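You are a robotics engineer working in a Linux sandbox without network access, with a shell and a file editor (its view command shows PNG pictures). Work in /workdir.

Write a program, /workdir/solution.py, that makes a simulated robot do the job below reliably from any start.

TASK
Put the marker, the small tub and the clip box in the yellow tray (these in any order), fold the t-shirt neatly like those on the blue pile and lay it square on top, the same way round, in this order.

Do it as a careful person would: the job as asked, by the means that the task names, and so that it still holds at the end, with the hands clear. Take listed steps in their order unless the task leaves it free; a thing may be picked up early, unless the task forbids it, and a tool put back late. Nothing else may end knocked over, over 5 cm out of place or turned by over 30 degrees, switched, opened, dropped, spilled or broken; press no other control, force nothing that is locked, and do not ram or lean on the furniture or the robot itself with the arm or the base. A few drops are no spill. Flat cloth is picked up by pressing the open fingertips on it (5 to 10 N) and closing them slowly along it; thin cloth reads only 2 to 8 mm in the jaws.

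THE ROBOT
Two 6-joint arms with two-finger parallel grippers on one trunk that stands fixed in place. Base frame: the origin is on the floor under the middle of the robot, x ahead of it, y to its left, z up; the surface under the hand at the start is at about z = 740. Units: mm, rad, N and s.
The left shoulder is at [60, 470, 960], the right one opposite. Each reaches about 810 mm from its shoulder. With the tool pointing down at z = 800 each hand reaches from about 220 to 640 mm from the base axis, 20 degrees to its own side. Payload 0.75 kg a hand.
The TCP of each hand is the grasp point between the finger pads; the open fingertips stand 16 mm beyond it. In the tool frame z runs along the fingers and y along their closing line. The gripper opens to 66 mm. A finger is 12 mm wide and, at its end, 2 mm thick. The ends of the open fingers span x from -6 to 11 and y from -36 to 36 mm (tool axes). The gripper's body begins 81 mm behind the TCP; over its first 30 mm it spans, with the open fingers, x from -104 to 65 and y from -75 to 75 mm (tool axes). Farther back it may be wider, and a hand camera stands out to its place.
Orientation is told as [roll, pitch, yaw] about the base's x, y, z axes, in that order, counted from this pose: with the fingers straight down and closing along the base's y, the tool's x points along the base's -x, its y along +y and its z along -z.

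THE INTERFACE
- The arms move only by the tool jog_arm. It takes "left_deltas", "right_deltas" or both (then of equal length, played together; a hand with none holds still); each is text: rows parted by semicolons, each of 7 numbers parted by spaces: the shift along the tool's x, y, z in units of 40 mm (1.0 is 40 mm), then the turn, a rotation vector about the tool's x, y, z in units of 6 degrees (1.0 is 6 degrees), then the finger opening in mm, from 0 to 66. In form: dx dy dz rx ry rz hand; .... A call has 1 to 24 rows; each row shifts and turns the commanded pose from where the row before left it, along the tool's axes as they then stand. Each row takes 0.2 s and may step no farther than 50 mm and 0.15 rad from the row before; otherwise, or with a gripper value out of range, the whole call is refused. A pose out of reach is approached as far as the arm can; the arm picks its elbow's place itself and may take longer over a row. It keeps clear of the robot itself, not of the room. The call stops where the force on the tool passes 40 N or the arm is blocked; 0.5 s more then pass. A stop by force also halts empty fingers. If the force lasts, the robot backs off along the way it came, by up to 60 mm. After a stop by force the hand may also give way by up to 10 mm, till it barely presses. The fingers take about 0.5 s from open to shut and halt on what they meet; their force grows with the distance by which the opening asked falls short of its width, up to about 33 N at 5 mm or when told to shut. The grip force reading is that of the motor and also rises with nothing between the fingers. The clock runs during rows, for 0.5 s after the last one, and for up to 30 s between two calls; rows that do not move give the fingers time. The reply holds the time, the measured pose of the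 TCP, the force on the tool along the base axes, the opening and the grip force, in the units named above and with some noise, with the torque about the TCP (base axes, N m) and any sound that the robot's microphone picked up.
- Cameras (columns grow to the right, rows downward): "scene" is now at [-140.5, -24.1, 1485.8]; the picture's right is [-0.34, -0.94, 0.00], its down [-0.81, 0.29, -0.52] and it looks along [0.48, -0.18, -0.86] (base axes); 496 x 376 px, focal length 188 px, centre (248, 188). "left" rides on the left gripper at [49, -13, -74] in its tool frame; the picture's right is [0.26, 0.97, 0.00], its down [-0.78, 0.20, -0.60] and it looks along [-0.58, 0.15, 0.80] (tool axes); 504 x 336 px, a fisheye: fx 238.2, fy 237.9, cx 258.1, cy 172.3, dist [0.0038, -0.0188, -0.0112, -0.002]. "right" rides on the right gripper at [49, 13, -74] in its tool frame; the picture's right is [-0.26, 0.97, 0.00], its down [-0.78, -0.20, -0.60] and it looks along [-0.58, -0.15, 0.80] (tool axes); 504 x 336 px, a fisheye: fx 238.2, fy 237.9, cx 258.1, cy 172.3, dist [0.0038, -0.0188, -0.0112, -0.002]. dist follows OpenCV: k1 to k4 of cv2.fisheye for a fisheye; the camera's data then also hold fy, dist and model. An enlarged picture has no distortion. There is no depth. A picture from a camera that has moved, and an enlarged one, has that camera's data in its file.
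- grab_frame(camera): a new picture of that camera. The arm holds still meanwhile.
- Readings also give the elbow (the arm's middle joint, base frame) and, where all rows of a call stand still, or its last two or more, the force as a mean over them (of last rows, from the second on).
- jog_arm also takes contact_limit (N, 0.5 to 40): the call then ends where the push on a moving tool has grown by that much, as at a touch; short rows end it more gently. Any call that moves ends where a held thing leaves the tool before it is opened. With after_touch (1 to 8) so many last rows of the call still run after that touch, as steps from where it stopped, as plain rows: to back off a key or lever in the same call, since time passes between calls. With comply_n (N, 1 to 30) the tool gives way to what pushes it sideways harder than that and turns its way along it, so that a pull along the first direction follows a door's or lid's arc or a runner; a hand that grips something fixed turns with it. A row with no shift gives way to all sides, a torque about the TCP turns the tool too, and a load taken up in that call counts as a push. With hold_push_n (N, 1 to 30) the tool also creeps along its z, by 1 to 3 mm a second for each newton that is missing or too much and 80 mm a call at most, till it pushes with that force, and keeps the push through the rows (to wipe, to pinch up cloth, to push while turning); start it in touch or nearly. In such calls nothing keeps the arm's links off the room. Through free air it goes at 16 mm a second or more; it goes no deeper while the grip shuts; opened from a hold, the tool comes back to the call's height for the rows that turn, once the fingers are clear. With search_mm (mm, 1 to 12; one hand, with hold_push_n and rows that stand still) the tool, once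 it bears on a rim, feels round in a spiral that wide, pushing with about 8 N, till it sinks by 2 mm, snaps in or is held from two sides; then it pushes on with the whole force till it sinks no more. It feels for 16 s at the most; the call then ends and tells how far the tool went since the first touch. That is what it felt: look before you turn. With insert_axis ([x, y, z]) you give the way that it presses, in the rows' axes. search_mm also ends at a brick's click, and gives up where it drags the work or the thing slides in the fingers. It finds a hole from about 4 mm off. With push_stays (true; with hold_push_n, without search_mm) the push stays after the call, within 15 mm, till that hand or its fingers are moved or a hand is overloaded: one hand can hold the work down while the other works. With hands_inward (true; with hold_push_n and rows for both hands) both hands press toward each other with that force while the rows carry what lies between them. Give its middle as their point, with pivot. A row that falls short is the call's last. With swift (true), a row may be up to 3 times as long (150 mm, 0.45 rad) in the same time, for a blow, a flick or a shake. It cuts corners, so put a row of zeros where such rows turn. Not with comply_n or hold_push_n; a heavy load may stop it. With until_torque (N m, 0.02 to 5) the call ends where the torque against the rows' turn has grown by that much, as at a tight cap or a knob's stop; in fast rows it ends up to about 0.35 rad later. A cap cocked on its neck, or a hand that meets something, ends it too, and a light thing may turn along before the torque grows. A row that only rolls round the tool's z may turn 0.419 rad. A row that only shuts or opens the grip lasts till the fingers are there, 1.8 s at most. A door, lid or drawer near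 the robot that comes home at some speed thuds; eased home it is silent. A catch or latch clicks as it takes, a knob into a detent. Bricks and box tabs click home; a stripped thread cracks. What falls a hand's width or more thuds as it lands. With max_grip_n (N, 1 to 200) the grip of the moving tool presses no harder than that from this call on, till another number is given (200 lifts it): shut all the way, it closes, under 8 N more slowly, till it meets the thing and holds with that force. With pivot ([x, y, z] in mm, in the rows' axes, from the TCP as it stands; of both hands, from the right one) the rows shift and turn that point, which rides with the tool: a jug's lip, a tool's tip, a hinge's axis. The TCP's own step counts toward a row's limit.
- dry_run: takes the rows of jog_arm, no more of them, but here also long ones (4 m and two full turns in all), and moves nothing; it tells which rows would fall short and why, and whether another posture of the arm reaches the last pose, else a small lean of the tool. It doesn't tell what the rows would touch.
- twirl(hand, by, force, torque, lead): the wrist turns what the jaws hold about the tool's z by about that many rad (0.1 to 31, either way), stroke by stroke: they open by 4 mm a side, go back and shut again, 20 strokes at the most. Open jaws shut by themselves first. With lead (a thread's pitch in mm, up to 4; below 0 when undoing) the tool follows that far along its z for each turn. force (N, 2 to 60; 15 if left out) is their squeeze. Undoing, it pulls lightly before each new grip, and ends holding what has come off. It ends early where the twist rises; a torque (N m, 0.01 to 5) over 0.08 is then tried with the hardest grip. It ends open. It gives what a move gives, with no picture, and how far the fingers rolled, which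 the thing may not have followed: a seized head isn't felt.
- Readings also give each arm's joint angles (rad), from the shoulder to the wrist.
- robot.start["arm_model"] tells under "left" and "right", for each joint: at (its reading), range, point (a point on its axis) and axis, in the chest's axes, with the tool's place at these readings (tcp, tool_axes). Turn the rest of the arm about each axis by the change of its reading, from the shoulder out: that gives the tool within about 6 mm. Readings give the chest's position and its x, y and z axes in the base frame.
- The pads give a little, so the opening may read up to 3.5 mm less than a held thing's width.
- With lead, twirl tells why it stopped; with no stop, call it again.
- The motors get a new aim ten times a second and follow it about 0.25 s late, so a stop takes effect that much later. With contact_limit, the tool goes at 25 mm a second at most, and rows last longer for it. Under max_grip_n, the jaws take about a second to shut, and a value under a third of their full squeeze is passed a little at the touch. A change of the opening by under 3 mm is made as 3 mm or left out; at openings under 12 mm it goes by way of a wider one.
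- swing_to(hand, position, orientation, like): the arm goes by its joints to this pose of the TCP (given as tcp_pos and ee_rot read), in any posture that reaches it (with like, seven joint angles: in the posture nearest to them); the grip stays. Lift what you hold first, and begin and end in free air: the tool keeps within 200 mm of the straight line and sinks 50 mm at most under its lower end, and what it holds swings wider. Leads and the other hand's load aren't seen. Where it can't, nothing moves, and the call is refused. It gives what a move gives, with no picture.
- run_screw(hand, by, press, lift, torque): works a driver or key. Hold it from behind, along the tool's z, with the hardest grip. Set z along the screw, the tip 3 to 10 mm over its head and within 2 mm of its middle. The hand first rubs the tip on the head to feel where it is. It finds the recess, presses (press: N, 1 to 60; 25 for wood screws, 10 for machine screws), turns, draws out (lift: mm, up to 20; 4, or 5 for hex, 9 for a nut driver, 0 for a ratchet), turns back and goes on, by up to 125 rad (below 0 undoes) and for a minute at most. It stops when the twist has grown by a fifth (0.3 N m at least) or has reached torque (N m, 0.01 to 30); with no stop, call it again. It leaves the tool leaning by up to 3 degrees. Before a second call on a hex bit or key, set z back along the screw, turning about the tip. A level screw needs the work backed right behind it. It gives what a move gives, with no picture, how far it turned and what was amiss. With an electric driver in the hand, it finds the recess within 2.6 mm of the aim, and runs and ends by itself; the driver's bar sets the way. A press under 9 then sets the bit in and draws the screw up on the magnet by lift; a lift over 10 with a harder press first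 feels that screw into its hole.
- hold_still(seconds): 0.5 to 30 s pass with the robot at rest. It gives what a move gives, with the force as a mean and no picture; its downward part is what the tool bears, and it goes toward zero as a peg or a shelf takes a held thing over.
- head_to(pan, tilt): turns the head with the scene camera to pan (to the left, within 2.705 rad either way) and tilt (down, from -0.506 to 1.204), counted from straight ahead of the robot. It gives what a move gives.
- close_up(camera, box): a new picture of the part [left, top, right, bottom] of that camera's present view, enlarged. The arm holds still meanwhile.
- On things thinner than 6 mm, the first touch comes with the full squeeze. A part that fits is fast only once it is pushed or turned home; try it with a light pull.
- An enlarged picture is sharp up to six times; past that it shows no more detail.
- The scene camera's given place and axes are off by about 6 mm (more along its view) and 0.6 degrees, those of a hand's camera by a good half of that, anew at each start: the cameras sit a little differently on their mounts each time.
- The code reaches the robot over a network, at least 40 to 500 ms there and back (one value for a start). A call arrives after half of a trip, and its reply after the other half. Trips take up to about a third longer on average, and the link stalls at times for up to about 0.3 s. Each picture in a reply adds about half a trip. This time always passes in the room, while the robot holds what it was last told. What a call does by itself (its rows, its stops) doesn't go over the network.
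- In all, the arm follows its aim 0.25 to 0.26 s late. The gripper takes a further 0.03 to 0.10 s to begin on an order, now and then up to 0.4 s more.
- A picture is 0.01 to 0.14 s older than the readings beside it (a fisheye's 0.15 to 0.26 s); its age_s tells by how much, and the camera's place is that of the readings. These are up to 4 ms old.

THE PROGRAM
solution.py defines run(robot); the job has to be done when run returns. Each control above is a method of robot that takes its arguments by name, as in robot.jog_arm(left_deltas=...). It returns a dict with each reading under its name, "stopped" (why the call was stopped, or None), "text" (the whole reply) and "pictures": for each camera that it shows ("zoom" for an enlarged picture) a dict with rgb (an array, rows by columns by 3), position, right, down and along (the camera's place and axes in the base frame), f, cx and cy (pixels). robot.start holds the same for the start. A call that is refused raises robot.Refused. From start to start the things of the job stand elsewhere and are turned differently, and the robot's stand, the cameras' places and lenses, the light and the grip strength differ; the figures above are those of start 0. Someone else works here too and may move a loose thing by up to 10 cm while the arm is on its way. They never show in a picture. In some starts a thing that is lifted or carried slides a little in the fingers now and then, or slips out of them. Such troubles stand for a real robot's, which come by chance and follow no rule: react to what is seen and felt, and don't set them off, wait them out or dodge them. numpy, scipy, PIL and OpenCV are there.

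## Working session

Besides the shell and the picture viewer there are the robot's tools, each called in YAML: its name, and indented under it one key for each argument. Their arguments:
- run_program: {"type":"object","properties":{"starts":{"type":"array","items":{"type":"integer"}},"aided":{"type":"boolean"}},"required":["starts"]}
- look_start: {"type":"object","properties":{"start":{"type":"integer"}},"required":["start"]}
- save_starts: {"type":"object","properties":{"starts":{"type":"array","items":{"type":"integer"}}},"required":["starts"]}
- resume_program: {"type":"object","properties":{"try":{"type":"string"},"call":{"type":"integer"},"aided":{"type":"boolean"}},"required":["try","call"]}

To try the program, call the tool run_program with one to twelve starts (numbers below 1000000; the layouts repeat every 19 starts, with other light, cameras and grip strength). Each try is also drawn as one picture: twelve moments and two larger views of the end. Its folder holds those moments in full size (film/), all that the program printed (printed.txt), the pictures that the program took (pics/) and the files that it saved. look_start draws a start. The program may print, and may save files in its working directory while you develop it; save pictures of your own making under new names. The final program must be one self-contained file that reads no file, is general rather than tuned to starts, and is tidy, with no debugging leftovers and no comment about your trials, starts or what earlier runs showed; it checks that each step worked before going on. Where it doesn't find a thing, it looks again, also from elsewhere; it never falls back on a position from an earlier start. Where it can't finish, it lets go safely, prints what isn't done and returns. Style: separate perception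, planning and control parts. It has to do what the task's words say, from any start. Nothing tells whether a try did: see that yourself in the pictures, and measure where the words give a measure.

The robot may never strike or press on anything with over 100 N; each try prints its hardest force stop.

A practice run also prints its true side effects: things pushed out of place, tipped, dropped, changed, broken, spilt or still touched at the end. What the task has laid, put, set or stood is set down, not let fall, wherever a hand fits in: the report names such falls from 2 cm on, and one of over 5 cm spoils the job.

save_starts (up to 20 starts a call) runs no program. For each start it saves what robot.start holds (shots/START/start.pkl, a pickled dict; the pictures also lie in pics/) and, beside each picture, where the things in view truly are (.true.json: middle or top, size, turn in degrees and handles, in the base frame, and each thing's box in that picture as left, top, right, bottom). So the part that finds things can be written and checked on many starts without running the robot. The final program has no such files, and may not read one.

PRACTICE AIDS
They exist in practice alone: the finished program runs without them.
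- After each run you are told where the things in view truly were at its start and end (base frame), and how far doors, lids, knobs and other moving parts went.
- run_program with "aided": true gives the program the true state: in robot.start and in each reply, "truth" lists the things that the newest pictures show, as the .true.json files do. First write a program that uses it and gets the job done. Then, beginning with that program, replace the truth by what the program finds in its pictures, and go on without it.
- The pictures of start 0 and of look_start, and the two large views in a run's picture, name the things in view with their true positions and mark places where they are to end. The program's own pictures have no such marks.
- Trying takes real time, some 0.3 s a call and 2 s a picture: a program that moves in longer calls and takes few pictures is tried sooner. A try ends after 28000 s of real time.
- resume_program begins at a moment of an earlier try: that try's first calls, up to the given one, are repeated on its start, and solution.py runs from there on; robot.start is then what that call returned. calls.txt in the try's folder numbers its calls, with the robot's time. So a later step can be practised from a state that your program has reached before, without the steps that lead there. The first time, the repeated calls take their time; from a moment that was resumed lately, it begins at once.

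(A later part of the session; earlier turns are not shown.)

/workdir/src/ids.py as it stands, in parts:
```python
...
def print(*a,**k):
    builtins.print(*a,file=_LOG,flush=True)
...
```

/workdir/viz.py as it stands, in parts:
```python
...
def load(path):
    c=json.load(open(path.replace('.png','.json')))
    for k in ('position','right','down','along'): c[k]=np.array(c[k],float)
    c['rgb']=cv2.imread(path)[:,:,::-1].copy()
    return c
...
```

View /workdir/tmp/a.png

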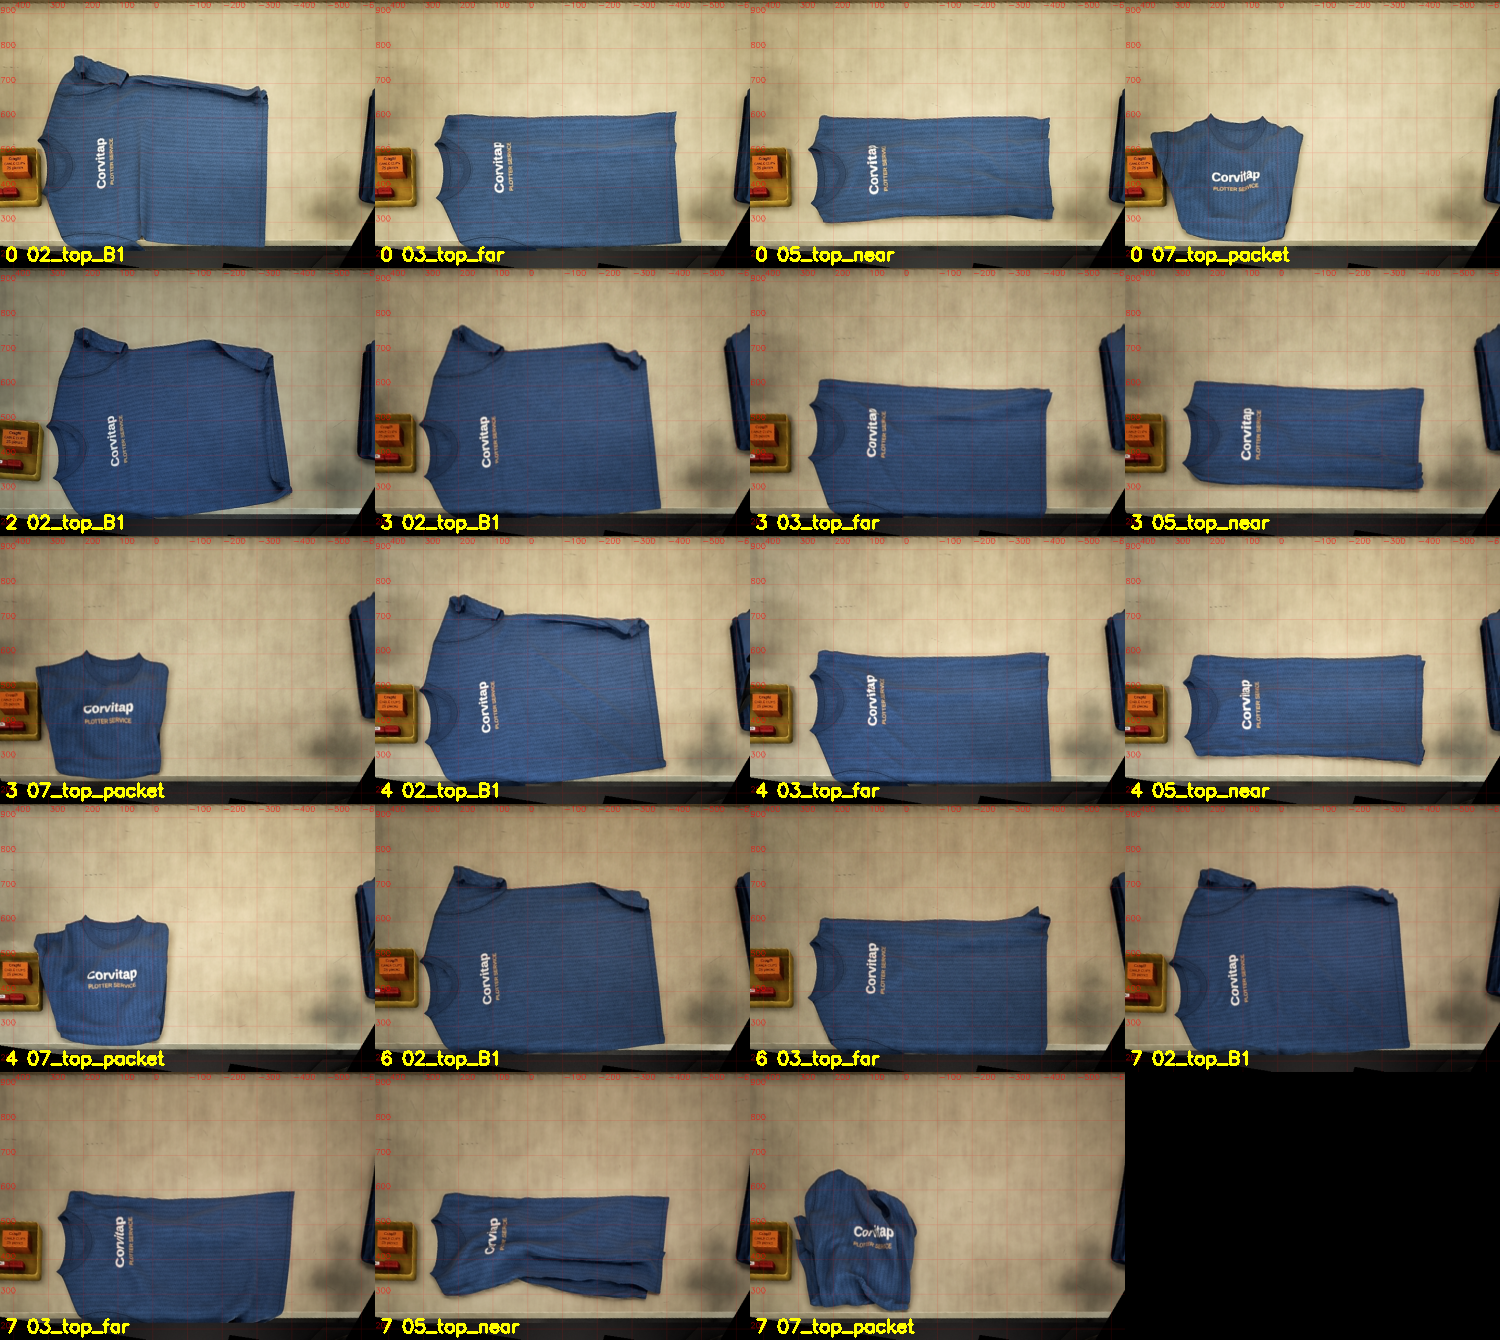

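```bash
cd /workdir && python3 ms.py 013 lift,hang,8_packet 3 tmp/a.png 0,3,4,7; grep -A100 '## B1' $(find runs/013_start7 -name log.txt) | cut -c1-230 | head -48
```

```text
## B1 call 99 t 124.3 {'centre': [455.0, -8.0, 733.0], 'corners': [[239.0, -379.0, 738.0], [666.0, -345.0, 742.0], [739.0, 219.0, 753.0], [244.0, 245.0, 739.0]], 'top_z': 770.0, 'own_corners': [[239.0, -379.0, 738.0], [647.0, -332
FIND [404.  303.5] 97.5 0.81
FIND [420.5 321.9] 94.3 0.87
  #100 t=126.6 r=264 n=4 {'swift': True} L[544. 267. 852.] e[-10.   8. -18.] a[-1.  0.  0.] F[-7.  4.  0.] w43.8 R[ 609. -321.  864.] e[-4. -0. -6.] a[-0.  1.  0.] F[-9. -2. -1.] w43.8 
  #101 t=127.8 r=265 n=3 {} L[549. 263. 752.] e[ -5.   4. -13.] a[-1.  0.  0.] F[ 2. -1.  1.] w43.8 R[ 612. -320.  763.] e[-1.  1. -2.] a[-0.  1. -0.] F[2. 1. 1.] w43.8 
  #102 t=128.7 r=267 n=1 {} L[550. 262. 758.] e[-5.  3. -7.] a[-0.  0. -0.] F[-7.  3.  1.] w43.8 
  #103 t=129.5 r=268 n=1 {} L[553. 259. 765.] e[-1. -0. -0.] a[ 0.  0. -0.] F[-6.  4.  1.] w43.8 R[ 609. -321.  754.] e[ -3.  -1. -11.] a[-0.  1. -0.] F[ 5.  1. -1.] w43.8 
  #104 t=130.5 r=271 n=2 {} L[554. 258. 743.] e[-0. -1.  5.] a[ 0.  0. -0.] F[-7.  3.  2.] w43.8 R[ 614. -320.  743.] e[1. 0. 5.] a[ 0. -0. -0.] F[1. 0. 6.] w43.8 
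  #105 t=132.0 r=278 n=4 {'hold_push_n': 10} L[558. 256. 742.] e[ 4. -2.  4.] a[-0. -1. -0.] F[-9.  3. 12.] w44.1 R[ 615. -320.  743.] e[2. 0. 5.] a[ 0. -1. -0.] F[-2.  0. 12.] w43.8 
  #106 t=137.8 r=311 n=2 {'hold_push_n': 10} L[561. 255. 742.] e[ 2. -1. -0.] a[-0. -1. -0.] F[-4.  2. 11.] w7.0 R[ 616. -320.  743.] e[ 1. -0. -0.] a[ 0. -1. -0.] F[-5. -1. 12.] w5.2 
  #107 t=138.8 r=318 n=2 {} L[561. 255. 742.] e[0. 0. 0.] a[-0. -1. -0.] F[-4.  1. 12.] w7.0 R[ 616. -320.  743.] e[ 0.  0. -0.] a[ 0. -1. -0.] F[-5. -1. 11.] w5.2 
PINCH [(7.0, 4.9), (5.2, 4.1)]
  #109 t=145.9 r=360 n=29 {} L[581. 215. 751.] e[-9.  2. -4.] a[ 0. -0.  0.] F[-10.   5.   1.] w3.1 R[ 582. -392.  750.] e[-8.  0. -5.] a[0. 0. 0.] F[-6. -1.  1.] w2.1 
  #110 t=148.0 r=372 n=2 {} L[582. 214. 751.] e[-8.  1. -4.] a[ 0. -0. -0.] F[-2.  1. -0.] w40.2 R[ 583. -392.  750.] e[-7.  0. -5.] a[0. 0. 0.] F[ 0. -1.  0.] w40.2 
  #111 t=149.2 r=376 n=3 {'swift': True} L[582. 218. 857.] e[ -8.   5. -28.] a[ 1.  2. -0.] F[ 5. -3. -3.] w40.2 R[ 585. -394.  856.] e[ -5.  -2. -29.] a[-0.  2.  0.] F[-0.  0. -3.] w40.2 
  #112 t=150.7 r=377 n=4 {'swift': True} L[335. 483. 954.] e[ -5.   3. -26.] a[-0.  0. -1.] F[ 3. -0. -1.] w40.2 R[ 347. -479.  969.] e[  7.   1. -11.] a[ 0.  1. -0.] F[4. 0. 0.] w40.2 
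## far call 114 t 150.7 {'centre': [382.0, -32.0, 732.0], 'corners': [[242.0, 213.0, 735.0], [247.0, -374.0, 740.0], [588.0, -405.0, 752.0], [591.0, 231.0, 745.0]], 'top_z': 766.0, 'own_corners': [[249.0, -358.0, 701.0], [489.0, -
FIND [440.9 273.1] 88.8 0.98
FIND [399.9 282.1] 94.0 0.67
  #115 t=152.7 r=379 n=4 {'swift': True} L[294. 224. 861.] e[-3. 12. -9.] a[ 1. -0.  1.] F[-4.  3.  0.] w44.1 R[ 305. -383.  868.] e[ 2. -1. -2.] a[ 0. -1.  0.] F[ 1. -0.  2.] w44.1 
  #116 t=154.2 r=380 n=3 {} L[297. 214. 758.] e[ 0.  2. -7.] a[-0. -1.  0.] F[ 1. -0.  2.] w44.1 R[ 301. -382.  762.] e[-2. -1. -3.] a[ 0. -0. -0.] F[-1.  0.  2.] w44.1 
  #117 t=155.0 r=381 n=1 {} L[292. 217. 758.] e[-5.  5. -7.] a[ 1.  0. -0.] F[-2.  2. -1.] w44.1 R[ 299. -382.  762.] e[-4. -1. -3.] a[-0.  0.  0.] F[-3. -1.  0.] w44.1 
  #118 t=155.9 r=381 n=1 {} L[295. 212. 763.] e[-1. -0. -2.] a[ 0.  1. -0.] F[-3.  2. -1.] w44.1 R[ 303. -380.  764.] e[ 0.  1. -1.] a[-0.  0.  0.] F[-2. -2. -1.] w44.1 
  #119 t=156.9 r=384 n=2 {} L[299. 209. 743.] e[ 3. -3.  5.] a[-0.  0. -0.] F[-4.  4.  6.] w44.1 R[ 304. -383.  744.] e[ 1. -2.  6.] a[-0. -0.  0.] F[-8. -2. 22.] w44.4 
  #120 t=158.3 r=391 n=4 {'hold_push_n': 10} L[301. 208. 743.] e[ 4. -5.  5.] a[-1. -0. -0.] F[-4.  5. 14.] w44.4 R[ 305. -382.  744.] e[ 3. -1.  6.] a[ 0. -0.  0.] F[-1. -4. 10.] w43.8 
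  #121 t=164.2 r=421 n=2 {'hold_push_n': 10} L[302. 205. 742.] e[ 1. -2. -0.] a[-1. -0. -0.] F[-4.  3. 13.] w7.3 R[ 306. -381.  744.] e[1. 1. 0.] a[-0. -0.  0.] F[-4. -1. 11.] w2.1 
  #122 t=165.2 r=427 n=2 {} L[302. 205. 742.] e[ 0. -0. -0.] a[-1. -0. -0.] F[-4.  3. 12.] w7.3 R[ 306. -381.  744.] e[0. 0. 0.] a[-0. -0.  0.] F[-3. -2. 10.] w2.1 
PINCH [(7.3, 3.7), (2.1, 27.7)]
  #123 t=167.4 r=441 n=8 {} L[453. 225. 928.] e[-9.  8. -2.] a[-1.  0. -0.] F[-7.  2. -1.] w3.5 R[ 466. -381.  926.] e[-1.  2. -4.] a[-0.  0. -0.] F[-4. -2. -1.] w1.8 
## lift call 124 t 167.4 {'centre': [453.0, -25.0, 787.0], 'corners': [[285.0, -339.0, 745.0], [578.0, -403.0, 742.0], [588.0, 233.0, 742.0], [464.0, 290.0, 871.0]], 'top_z': 943.0, 'own_corners': [[452.0, -365.0, 845.0], [486.0, 
  #125 t=170.1 r=456 n=9 {} L[305. 214. 755.] e[ 3. -1.  0.] a[-1. -1. -0.] F[ 2. -1.  2.] w3.5 R[ 309. -384.  755.] e[2. 1. 0.] a[ 0. -0. -0.] F[ 1. -0.  2.] w1.8 
  #126 t=171.3 r=463 n=2 {} L[303. 214. 754.] e[ 2. -1. -1.] a[-1. -1. -0.] F[ 2. -1.  2.] w40.2 R[ 308. -384.  754.] e[ 1.  1. -1.] a[ 0. -0. -0.] F[2. 1. 2.] w39.9 
  #127 t=172.6 r=469 n=3 {'swift': True} L[296. 225. 868.] e[ -5.   9. -17.] a[ 1.  1. -0.] F[-0.  0. -3.] w40.2 R[ 303. -384.  877.] e[-4.  0. -8.] a[-1.  1.  0.] F[-1.  0. -3.] w39.9 
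  #128 t=174.2 r=470 n=4 {'swift': True} L[330. 487. 961.] e[-10.   7. -19.] a[-1.  1. -0.] F[ 0. -0. -3.] w40.2 R[ 342. -477.  971.] e[ 2.  3. -9.] a[ 0.  1. -0.] F[-0.  0. -3.] w39.9 
## near call 130 t 174.2 {'centre': [427.0, -26.0, 750.0], 'corners': [[295.0, 238.0, 757.0], [298.0, -378.0, 749.0], [578.0, -403.0, 742.0], [588.0, 234.0, 742.0]], 'top_z': 790.0, 'own_corners': [[385.0, -372.0, 742.0], [486.0, 
FIND [436.1 279.3] 88.7 1.0
FIND [429.8 288.9] 90.6 0.77
  #131 t=176.7 r=473 n=6 {'swift': True} L[312. -82. 876.] e[-6. 11.  6.] a[ 1.  0. -0.] F[-4.  7. -1.] w66.1 R[552. -99. 864.] e[-2. -6. -6.] a[-1.  2.  0.] F[-7. -5. -1.] w65.8 
  #132 t=177.9 r=473 n=3 {} L[317. -88. 776.] e[-2.  4. 11.] a[ 0. -0. -0.] F[-1.  4.  2.] w66.1 R[554. -95. 764.] e[-0. -2. -1.] a[-0.  0. -0.] F[1. 1. 1.] w65.8 
  #133 t=178.7 r=475 n=1 {} L[319. -95. 762.] e[ 1. -2. -3.] a[-0. -0.  0.] F[-4. 10.  2.] w66.1 
  #134 t=179.6 r=479 n=1 {} L[318. -92. 757.] e[-1.  1. -8.] a[1. 0. 0.] F[ 2. -7.  0.] w66.1 
  #135 t=180.8 r=487 n=2 {} L[320. -95. 745.] e[ 1. -2.  7.] a[-0.  0.  0.] F[-5. 10.  5.] w65.8 R[556. -93. 745.] e[ 1. -0.  7.] a[ 0. -0. -0.] F[-3. -3.  9.] w66.1 
  #136 t=182.2 r=497 n=4 {'hold_push_n': 15} L[ 323. -101.  745.] e[ 5. -8.  7.] a[-1. -0.  0.] F[-8. 16. 16.] w66.1 R[559. -91. 744.] e[5. 2. 6.] a[ 1. -1.  0.] F[-9. -7. 14.] w66.1 
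  #137 t=183.1 r=504 n=2 {'hold_push_n': 15} L[ 323. -103.  745.] e[0. 0. 0.] a[0. 0. 0.] F[ 3. -9.  3.] w36.8 R[561. -91. 745.] e[0. 0. 0.] a[0. 0. 0.] F[7. 6. 5.] w37.4 stopped in row 1 (left hand): the force on the tool passed 
  #138 t=184.3 r=513 n=2 {} L[ 323. -103.  745.] e[-0.  0.  1.] a[ 0. -0. -0.] F[ 1. -2.  3.] w3.1 R[560. -90. 746.] e[-1.  0.  1.] a[-0.  0. -0.] F[-5. -4.  1.] w4.2 
PINCH [(3.1, 27.9), (4.2, 17.4)]
  #140 t=191.8 r=557 n=31 {} L[ 616.  253. 1163.] e[-4.  3. 13.] a[-1.  0.  0.] F[ 2. -0.  2.] w2.8 R[ 618.    6. 1168.] e[-2. -4. 18.] a[-0. -0. -0.] F[0. 0. 1.] w3.8 
## hang call 141 t 191.8 {'centre': [626.0, 137.0, 1002.0], 'corners': [[547.0, -3.0, 896.0], [613.0, -31.0, 890.0], [730.0, 204.0, 856.0], [632.0, 301.0, 950.0]], 'top_z': 1193.0, 'own_corners': [[608.0, 188.0, 880.0], [600.0, 96
```

View /workdir/tmp/a.png

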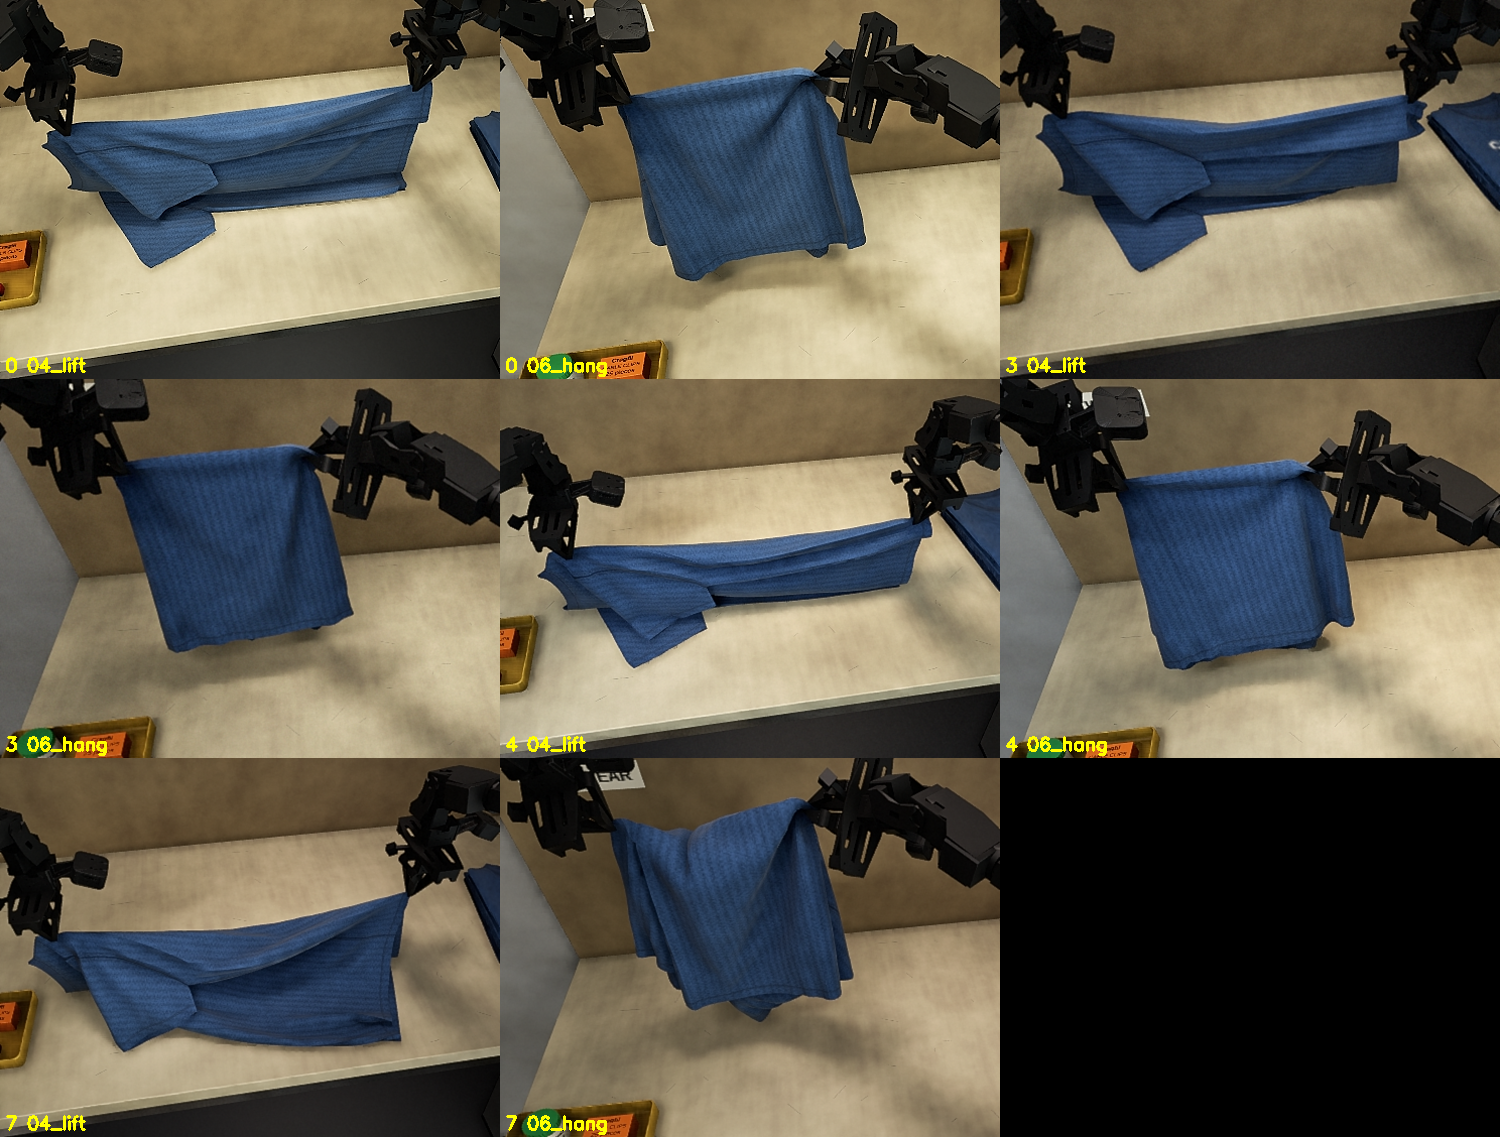

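```bash
cd /workdir && python3 - <<'E'
import json,glob,numpy as np,re
seen={}
for f in glob.glob('shots/*/pics/*.true.json')+glob.glob('runs/*/pics/*.true.json'):
    s=int(re.findall(r'(?:shots/|start)(\d+)',f)[0])
    if s in seen and len(seen[s])==2: continue
    T=[t for t in json.load(open(f))['things'] if 'folded' in t['name']]
    if T: seen[s]=T
for s in sorted(seen):
    o=[]
    for t in sorted(seen[s],key=lambda t:-t['centre'][2]):
        a=np.radians(t['yaw']+90); c=t['centre']
        o.append((c,round(t['yaw']+90),'ymax',round(c[1]+143*np.cos(a)+186*abs(np.sin(a)))))
    print(s,*o)
print(seen[0][0])
E
```

```text
Traceback (most recent call last):
  File "<stdin>", line 14, in <module>
KeyError: 0
```

```bash
cd /workdir && ls -la . p && cat mk.sh && wc -l p/*.py
```

```text
.:
total 136
drwxr-xr-x  9 agent agent  4096 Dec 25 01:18 .
drwxr-xr-x 22 root  root   4096 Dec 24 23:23 ..
-rw-r--r--  1 agent agent   748 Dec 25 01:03 big.py
-rw-r--r--  1 agent agent  1363 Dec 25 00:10 cal0.py
-rw-r--r--  1 agent agent  3812 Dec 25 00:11 cal1.py
-rw-r--r--  1 agent agent   620 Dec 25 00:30 cal2.py
-rw-r--r--  1 agent agent  3814 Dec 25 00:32 cal3.py
-rw-r--r--  1 agent agent  1117 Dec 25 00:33 cal4.py
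-rw-r--r--  1 agent agent  1029 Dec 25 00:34 cal5.py
-rw-r--r--  1 agent agent  1385 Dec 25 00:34 cal6.py
-rwxr-xr-x  1 agent agent   119 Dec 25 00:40 mk.sh
-rw-r--r--  1 agent agent  2637 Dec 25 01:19 mock.py
-rw-r--r--  1 agent agent  1203 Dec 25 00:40 ms.py
-rw-r--r--  1 agent agent   920 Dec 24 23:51 multi.py
drwxr-xr-x  2 agent agent  4096 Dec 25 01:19 p
drwxr-xr-x  2 agent agent  4096 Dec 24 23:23 pics
-rw-r--r--  1 agent agent   707 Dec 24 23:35 pics.py
drwxr-xr-x 60 agent agent  4096 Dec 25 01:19 runs
-rw-r--r--  1 agent agent   661 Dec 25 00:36 sag.py
drwxr-xr-x 21 agent agent  4096 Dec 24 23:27 shots
-rw-r--r--  1 agent agent 36406 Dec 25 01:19 solution.py
drwxr-xr-x  2 agent agent  4096 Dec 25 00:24 src
drwxr-xr-x  3 agent agent  4096 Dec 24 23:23 start0
-rw-r--r--  1 agent agent   888 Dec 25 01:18 tcl.py
drwxr-xr-x  3 agent agent  4096 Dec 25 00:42 tmp
-rw-r--r--  1 agent agent  2148 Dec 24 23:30 viz.py

p:
total 68
drwxr-xr-x 2 agent agent 4096 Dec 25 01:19 .
drwxr-xr-x 9 agent agent 4096 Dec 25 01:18 ..
-rw-r--r-- 1 agent agent 3281 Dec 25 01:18 a_base.py
-rw-r--r-- 1 agent agent 3791 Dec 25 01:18 b2_cloth.py
-rw-r--r-- 1 agent agent 9514 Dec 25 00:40 b_see.py
-rw-r--r-- 1 agent agent  464 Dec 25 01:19 c2_shirt.py
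-rw-r--r-- 1 agent agent 1429 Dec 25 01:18 c_plan.py
-rw-r--r-- 1 agent agent 9366 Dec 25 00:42 d_ctl.py
-rw-r--r-- 1 agent agent  960 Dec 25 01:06 x1.py
-rw-r--r-- 1 agent agent 2913 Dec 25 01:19 x2.py
-rw-r--r-- 1 agent agent 4454 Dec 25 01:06 x_dbg.py
-rw-r--r-- 1 agent agent 1194 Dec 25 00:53 x_lib.py
#!/bin/bash
cd /workdir/p; cat "$@" > ../solution.py; python3 -c "import ast;ast.parse(open('../solution.py').read())"
  100 p/a_base.py
   81 p/b2_cloth.py
  196 p/b_see.py
    8 p/c2_shirt.py
   29 p/c_plan.py
  198 p/d_ctl.py
   17 p/x1.py
   43 p/x2.py
   72 p/x_dbg.py
   20 p/x_lib.py
  764 total
```

```bash
cd /workdir && cat p/a_base.py p/b_see.py p/b2_cloth.py
```

```text
"""Puts three small things in a tray, folds a t-shirt and lays it on the pile.

Units are mm and degrees, in the base frame.  A hand's place is that of its fingertips.
"""
import cv2
import numpy as np
from scipy import ndimage
from scipy.optimize import least_squares
from scipy.spatial.transform import Rotation

LEFT, RIGHT = HANDS = ('left', 'right')
SIDE = {LEFT: 1, RIGHT: -1}
TABLE = 740.0
TABLE_FRONT = 240.0

UPPER_ARM, FOREARM, WRIST_TO_TCP, TCP_TO_TIP = 305.9, 300.0, 200.0, 16.0
UPPER_ARM_BEND = 0.1974
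SHOULDER = {hand: np.array([60.0, 470.0 * SIDE[hand], 960.0]) for hand in HANDS}
TOOL_DOWN = np.diag([-1.0, 1.0, -1.0])
OPEN = 66.0


class Failure(Exception):
    """A step did not work and cannot be put right."""


# ---------------------------------------------------------------- geometry

def vec(*values):
    return np.array(values, float)


def at(xy, height=0.0):
    """The point that lies height above the table at xy."""
    return vec(xy[0], xy[1], TABLE + height)


def norm(v):
    return np.linalg.norm(v, axis=-1)


def unit(v):
    return v / (norm(v) + 1e-9)


def heading(v):
    return np.degrees(np.arctan2(v[1], v[0]))


def toward(angle):
    return vec(np.cos(np.radians(angle)), np.sin(np.radians(angle)))


def wrap(angle, period=360.0):
    return (angle + period / 2) % period - period / 2


def spin(rotvec):
    """The matrix of a rotation vector given in degrees."""
    return Rotation.from_rotvec(np.radians(rotvec)).as_matrix()


def spin_of(matrix):
    return np.degrees(Rotation.from_matrix(matrix).as_rotvec())


def azimuth(hand, point):
    return heading(np.asarray(point)[:2] - SHOULDER[hand][:2])


def arm_angles(hand, wrist):
    """Distance of the wrist from the shoulder, the shoulder's angle and the forearm's direction."""
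    offset = wrist - SHOULDER[hand]
    radius, distance = norm(offset[..., :2]), norm(offset)
    span = np.clip(distance, 20.0, UPPER_ARM + FOREARM - 0.1)
    slope = np.arctan2(radius, offset[..., 2])
    at_shoulder = np.arccos((UPPER_ARM ** 2 + span ** 2 - FOREARM ** 2) / (2 * UPPER_ARM * span))
    at_wrist = np.arccos((FOREARM ** 2 + span ** 2 - UPPER_ARM ** 2) / (2 * FOREARM * span))
    level = np.sin(slope + at_wrist) / np.maximum(radius, 1.0)
    forearm = np.stack([offset[..., 0] * level, offset[..., 1] * level, np.cos(slope + at_wrist)], -1)
    return distance, slope - at_shoulder - UPPER_ARM_BEND, forearm


def joint_axes(hand, tcp, axes):
    """Direction and a point of each of the six joint axes, from the shoulder out."""
    wrist = tcp - WRIST_TO_TCP * axes[:, 2]
    forearm = arm_angles(hand, wrist)[2]
    across = vec(*toward(azimuth(hand, wrist) + 90), 0)
    return [(vec(0, 0, 1), SHOULDER[hand]), (across, SHOULDER[hand]), (across, wrist - FOREARM * forearm),
            (forearm, wrist), (unit(np.cross(forearm, axes[:, 2])), wrist), (axes[:, 2], wrist)]


def arm_error(joints, error):
    """The motion (matrix, shift) from the read to the true tool, for six joint offsets and a shift."""
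    matrix, shift = np.eye(3), error[6:9].copy()
    for turn, (_, point) in zip(spin([axis * offset for (axis, _), offset in zip(joints, error)]), joints):
        shift += matrix @ (point - turn @ point)
        matrix = matrix @ turn
    return matrix, shift


# ---------------------------------------------------------------- perception: cameras

class Camera:
    """A picture with the place and lens of the camera that took it."""

    def __init__(self, picture):
        self.rgb = np.ascontiguousarray(picture['rgb'])
        self.position = np.array(picture['position'], float)
        self.axes = np.array([picture[key] for key in ('right', 'down', 'along')], float).T
        self.focal = vec(picture['f'], picture.get('fy', picture['f']))
        self.centre = vec(picture['cx'], picture['cy'])
        self.fisheye = picture['dist'] if picture.get('model') == 'fisheye' else None

    def placed(self, position, axes):
        other = object.__new__(Camera)
        other.__dict__.update(self.__dict__, position=position, axes=axes)
        return other

    def remounted(self, error):
        """The camera turned and shifted along its own axes."""
        return self.placed(self.position + self.axes @ error[3:6], self.axes @ spin(error[:3]))

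    def carried(self, matrix, shift):
        return self.placed(matrix @ self.position + shift, matrix @ self.axes)

    def local(self, points):
        return (points - self.position) @ self.axes

    def project(self, points):
        local = self.local(points)
        flat, depth = local[..., :2], local[..., 2]
        if self.fisheye is None:
            scale, seen = 1 / np.maximum(depth, 1.0), depth > 1
        else:
            radius = norm(flat) + 1e-9
            angle = np.arctan2(radius, depth)
            scale, seen = angle * np.polyval([*self.fisheye[::-1], 1], angle ** 2) / radius, angle < 1.0
        return np.where(seen[..., None], self.centre + self.focal * flat * scale[..., None], -99.0)

    def hit(self, rays, z=TABLE):
        """Where rays, given in the camera's axes, meet the level z."""
        rays = rays @ self.axes.T
        return (self.position + rays * ((z - self.position[2]) / rays[..., 2:]))[..., :2]


class Map:
    """A grid over a part of the table, for views from above: rows run along -x, columns along -y."""

    def __init__(self, x_range, y_range, step):
        self.corner, self.step = vec(x_range[1], y_range[1]), step
        self.xy = np.stack(np.meshgrid(np.arange(x_range[1], x_range[0], -step),
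                                       np.arange(y_range[1], y_range[0], -step), indexing='ij'), -1)

    def sample(self, camera, image, z=TABLE):
        """The image laid onto the level z, and where it covers the grid."""
        pixel = camera.project(np.dstack([self.xy, np.full(self.xy.shape[:2], z)])).astype(np.float32) - 0.5
        covered = np.all((pixel > 1) & (pixel < vec(*image.shape[1::-1]) - 2), -1)
        return cv2.remap(image, pixel, None, cv2.INTER_LINEAR), covered

    def view(self, cameras, z=TABLE):
        out = np.zeros(self.xy.shape[:2] + (3,), np.uint8)
        for camera in cameras:
            image, covered = self.sample(camera, camera.rgb, z)
            out[covered] = image[covered]
        return out

    def place(self, cells):
        """xy of cells given as OpenCV points (column, row)."""
        return self.corner - self.step * np.asarray(cells, float)[..., ::-1]

    def cell(self, xy):
        return ((self.corner - np.asarray(xy)[..., :2]) / self.step)[..., ::-1]


def channels(rgb):
    return np.moveaxis(rgb.astype(np.float32), -1, 0)


def is_table(rgb):
    r, g, b = channels(cv2.GaussianBlur(rgb, (0, 0), 1))
    return (g > 70) & (b < 1.02 * g) & (b > 0.5 * g) & (r < 1.3 * g) & (r > 0.75 * g)


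def is_blue(rgb):
    r, g, b = channels(rgb)
    return ((b - r) > 0.2 * (b + r + 20)) & (b > 1.08 * g)


def blobs(mask, least=1):
    """The connected parts of a mask that have at least so many cells, the largest first."""
    _, labels, stats, _ = cv2.connectedComponentsWithStats(mask.astype(np.uint8))
    areas = stats[1:, cv2.CC_STAT_AREA]
    return [labels == k + 1 for k in np.argsort(-areas) if areas[k] >= least]


def outline(grid, blob):
    contours = cv2.findContours(blob.astype(np.uint8), cv2.RETR_EXTERNAL, cv2.CHAIN_APPROX_NONE)[0]
    return grid.place(max(contours, key=len)[:, 0])


# ---------------------------------------------------------------- perception: calibration

class Calibration:
    """Finds the offsets of the joints and the camera mounts from the grain of the table top,
    which the hands' cameras and the scene camera see alike."""

    PATCH = 22
    SCENE_SPREAD = [0.4] * 3 + [4.5] * 3
    ARM_SPREAD = [1, 1, 1, 3, 3, 3] + [10, 10, 3] + [0.25] * 3 + [2.5] * 3

    def __init__(self):
        self.scene = np.zeros(6)
        self.arm = {hand: np.zeros(9) for hand in HANDS}
        self.mount = {hand: np.zeros(6) for hand in HANDS}
        self.grid = Map((TABLE_FRONT + 10, 900), (-985, 510), 1.5)

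    def tool_error(self, hand, tcp, axes):
        return arm_error(joint_axes(hand, tcp, axes), self.arm[hand])

    def grain(self, camera):
        brightness = np.log(camera.rgb[..., :2].mean(-1, dtype=np.float32) + 10)
        bare = cv2.erode(is_table(camera.rgb).astype(np.float32), np.ones((7, 7)))
        both, covered = self.grid.sample(camera, np.dstack([brightness, bare]))
        weight = (covered & (both[..., 1] > 0.9)).astype(np.float32)
        if camera.fisheye is not None:
            weight *= norm(self.grid.xy - camera.position[:2]) < 2 * (camera.position[2] - TABLE)
        fine, coarse = (cv2.GaussianBlur(both[..., 0] * weight, (0, 0), sigma)
                        / (cv2.GaussianBlur(weight, (0, 0), sigma) + 1e-4) for sigma in (1.3, 6))
        return np.clip(fine - coarse, -0.03, 0.03) * weight, weight

    def match(self, camera, reference, search):
        """Rays of the camera to patches of the table, and the patches' places in the reference."""
        grain, weight = self.grain(camera)
        half, margin = self.PATCH, self.PATCH + search
        usable = cv2.blur(weight * reference[1], (2 * half, 2 * half)) > 0.8
        rays, places = [], []
        for row in range(margin, grain.shape[0] - margin, half):
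            for col in range(margin, grain.shape[1] - margin, half):
                if not usable[row, col]:
                    continue
                score = cv2.matchTemplate(reference[0][row - margin:row + margin, col - margin:col + margin],
                                          grain[row - half:row + half, col - half:col + half], cv2.TM_CCOEFF_NORMED)
                _, best, _, (u, v) = cv2.minMaxLoc(score)
                if best > 0.35 and 0 < u < 2 * search and 0 < v < 2 * search:
                    fine = [(a - c) / (2 * (a - 2 * b + c) - 1e-9) for a, b, c in (score[v, u - 1:u + 2], score[v - 1:v + 2, u])]
                    rays.append(camera.local(at(self.grid.xy[row, col])))
                    places.append(self.grid.place(vec(col + u, row + v) - search + fine))
        return np.array(rays), np.array(places)

    def register(self, camera, reference):
        """Matches from coarse to fine; None if too few patches agree."""
        error = np.zeros(6)
        for search, tolerances in ((30, (10, 3, 1.5)), (8, (1.5,)), (4, (1.5,))):
            rays, places = self.match(camera.remounted(error), reference, search)
            if len(rays) < 10:
                return None
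            for tolerance in tolerances:
                error = least_squares(lambda e: np.r_[(camera.remounted(e).hit(rays) - places).ravel(), e[:3] / 5, e[3:] / 15],
                                      error, loss='cauchy', f_scale=tolerance).x
        agree = norm(camera.remounted(error).hit(rays) - places) < 2.5
        return (rays[agree], places[agree]) if agree.sum() >= max(20, 0.7 * len(agree)) else None

    def solve(self, scene_views, shots):
        """shots: (hand, read TCP, read tool axes, camera).  Tells whether there was enough to go by."""
        reference = np.zeros((2,) + self.grid.xy.shape[:2], np.float32)
        for view in scene_views:
            seen = np.array(self.grain(view))
            reference = np.where(seen[1] > 0, seen, reference)
        scene, pairs = scene_views[0], []
        for hand, tcp, axes, camera in shots:
            found = self.register(camera, reference)
            if found:
                scene_rays = scene.local(np.c_[found[1], np.full(len(found[1]), TABLE)])
                pairs.append((hand, joint_axes(hand, tcp, axes), camera, found[0], scene_rays))
        if any(sum(pair[0] == hand for pair in pairs) < 3 for hand in HANDS):
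            return False
        spread = vec(*self.SCENE_SPREAD, *self.ARM_SPREAD, *self.ARM_SPREAD)
        usual = {hand: vec(450, 300 * SIDE[hand], 800) for hand in HANDS}

        def misfit(values):
            self.scene = values[:6]
            self.arm = {LEFT: values[6:15], RIGHT: values[21:30]}
            self.mount = {LEFT: values[15:21], RIGHT: values[30:36]}
            true_scene, out = scene.remounted(self.scene), [values / spread]
            for hand, joints, camera, rays, scene_rays in pairs:
                true = camera.remounted(self.mount[hand]).carried(*arm_error(joints, self.arm[hand]))
                out.append((true.hit(rays) - true_scene.hit(scene_rays)).ravel() / 2.5)
            for hand, tcp in usual.items():
                matrix, shift = self.tool_error(hand, tcp, TOOL_DOWN)
                out.append((matrix @ tcp + shift - tcp) * vec(0.3, 0.3, 1.5))
            return np.concatenate(out)

        misfit(least_squares(misfit, np.zeros(len(spread)), loss='soft_l1', x_scale=spread, ftol=1e-4).x)
        return True


# ---------------------------------------------------------------- perception: cloth

class Frame:
    """Places on a garment: u runs across it to the left, v from the collar's tips down to the hem."""

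    def __init__(self, origin, angle):
        self.origin, self.angle = np.asarray(origin, float), angle
        self.axes = np.array([toward(angle + 90), -toward(angle)])

    def place(self, uv):
        return self.origin + np.asarray(uv, float) @ self.axes

    def local(self, xy):
        return (np.asarray(xy, float)[..., :2] - self.origin) @ self.axes.T


def edge_points(*lines):
    """Points along lines of (u, v) corners that run round the cloth with u growing at the collar,
    and the directions into the cloth."""
    points, inward = [], []
    for line in lines:
        for a, b in zip(np.array(line, float), np.array(line[1:], float)):
            count = max(int(norm(b - a) / 6), 1)
            points += list(a + np.outer(np.arange(count) + 0.5, b - a) / count)
            inward += [unit(vec(a[1] - b[1], b[0] - a[0]))] * count
    return np.array(points), np.array(inward)


def mirrored(line):
    return [(-u, v) for u, v in line[::-1]]


class Cloth:
    """The outline of blue cloth in a view from above."""

    def __init__(self, grid, rgb, ignore=False):
        self.grid, self.rgb = grid, rgb
        on_table = (grid.xy[..., 0] > TABLE_FRONT + 3) & ~np.asarray(ignore)
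        parts = blobs(is_blue(rgb) & on_table, 2000)
        if not parts:
            raise Failure('the t-shirt is not to be seen')
        self.mask = ndimage.binary_fill_holes(parts[0])
        self.bare = is_table(rgb) & on_table & ~self.mask
        self.depth = grid.step * (ndimage.distance_transform_edt(self.mask) - ndimage.distance_transform_edt(~self.mask)
                                  - self.mask + 0.5)

    def read(self, image, xy):
        return ndimage.map_coordinates(image, np.moveaxis(self.grid.cell(xy), -1, 0)[::-1], float, order=1, mode='nearest')

    def inside(self, xy):
        """How far inside the outline the points lie."""
        return self.read(self.depth, np.atleast_2d(xy))

    def find(self, edge, angles, near=None, within=150.0):
        """The frame in which the edge fits the outline best, and the share of the edge that fits."""
        points, inward = edge
        middle = points.mean(0)
        coarse = 3 * self.grid.step
        sign = cv2.blur(self.mask.astype(np.float32) - self.bare, (5, 5))[::3, ::3]
        xy = self.grid.xy[::3, ::3]
        allowed = True if near is None else norm(xy - near.place(middle)) < within
        half = int(norm(points - middle).max() / coarse) + 5
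        best = (-np.inf,)
        for angle in angles:
            kernel, axes = np.zeros((2 * half + 1,) * 2, np.float32), Frame((0, 0), angle).axes
            for side in (1, -1):
                cells = np.round(half - (points - middle + 7 * side * inward) @ axes / coarse).astype(int)
                np.add.at(kernel, tuple(cells.T), side)
            score = np.where(allowed, cv2.filter2D(sign, -1, kernel, borderType=cv2.BORDER_CONSTANT), -np.inf)
            cell = np.unravel_index(np.argmax(score), score.shape)
            best = max(best, (score[cell], *xy[cell], angle))

        def frame(values):
            return Frame(values[:2] - middle @ Frame((0, 0), values[2]).axes, values[2])

        rough = vec(*best[1:])
        seen = self.read(self.bare | self.mask, frame(rough).place(points - 12 * inward)) > 0.5
        fitted = frame(least_squares(lambda values: np.r_[self.inside(frame(values).place(points)) * seen, (values - rough) / 10],
                                     rough, loss='cauchy', f_scale=2.5, diff_step=1e-4).x)
        return fitted, np.mean(seen & (abs(self.inside(fitted.place(points))) < 5))
```

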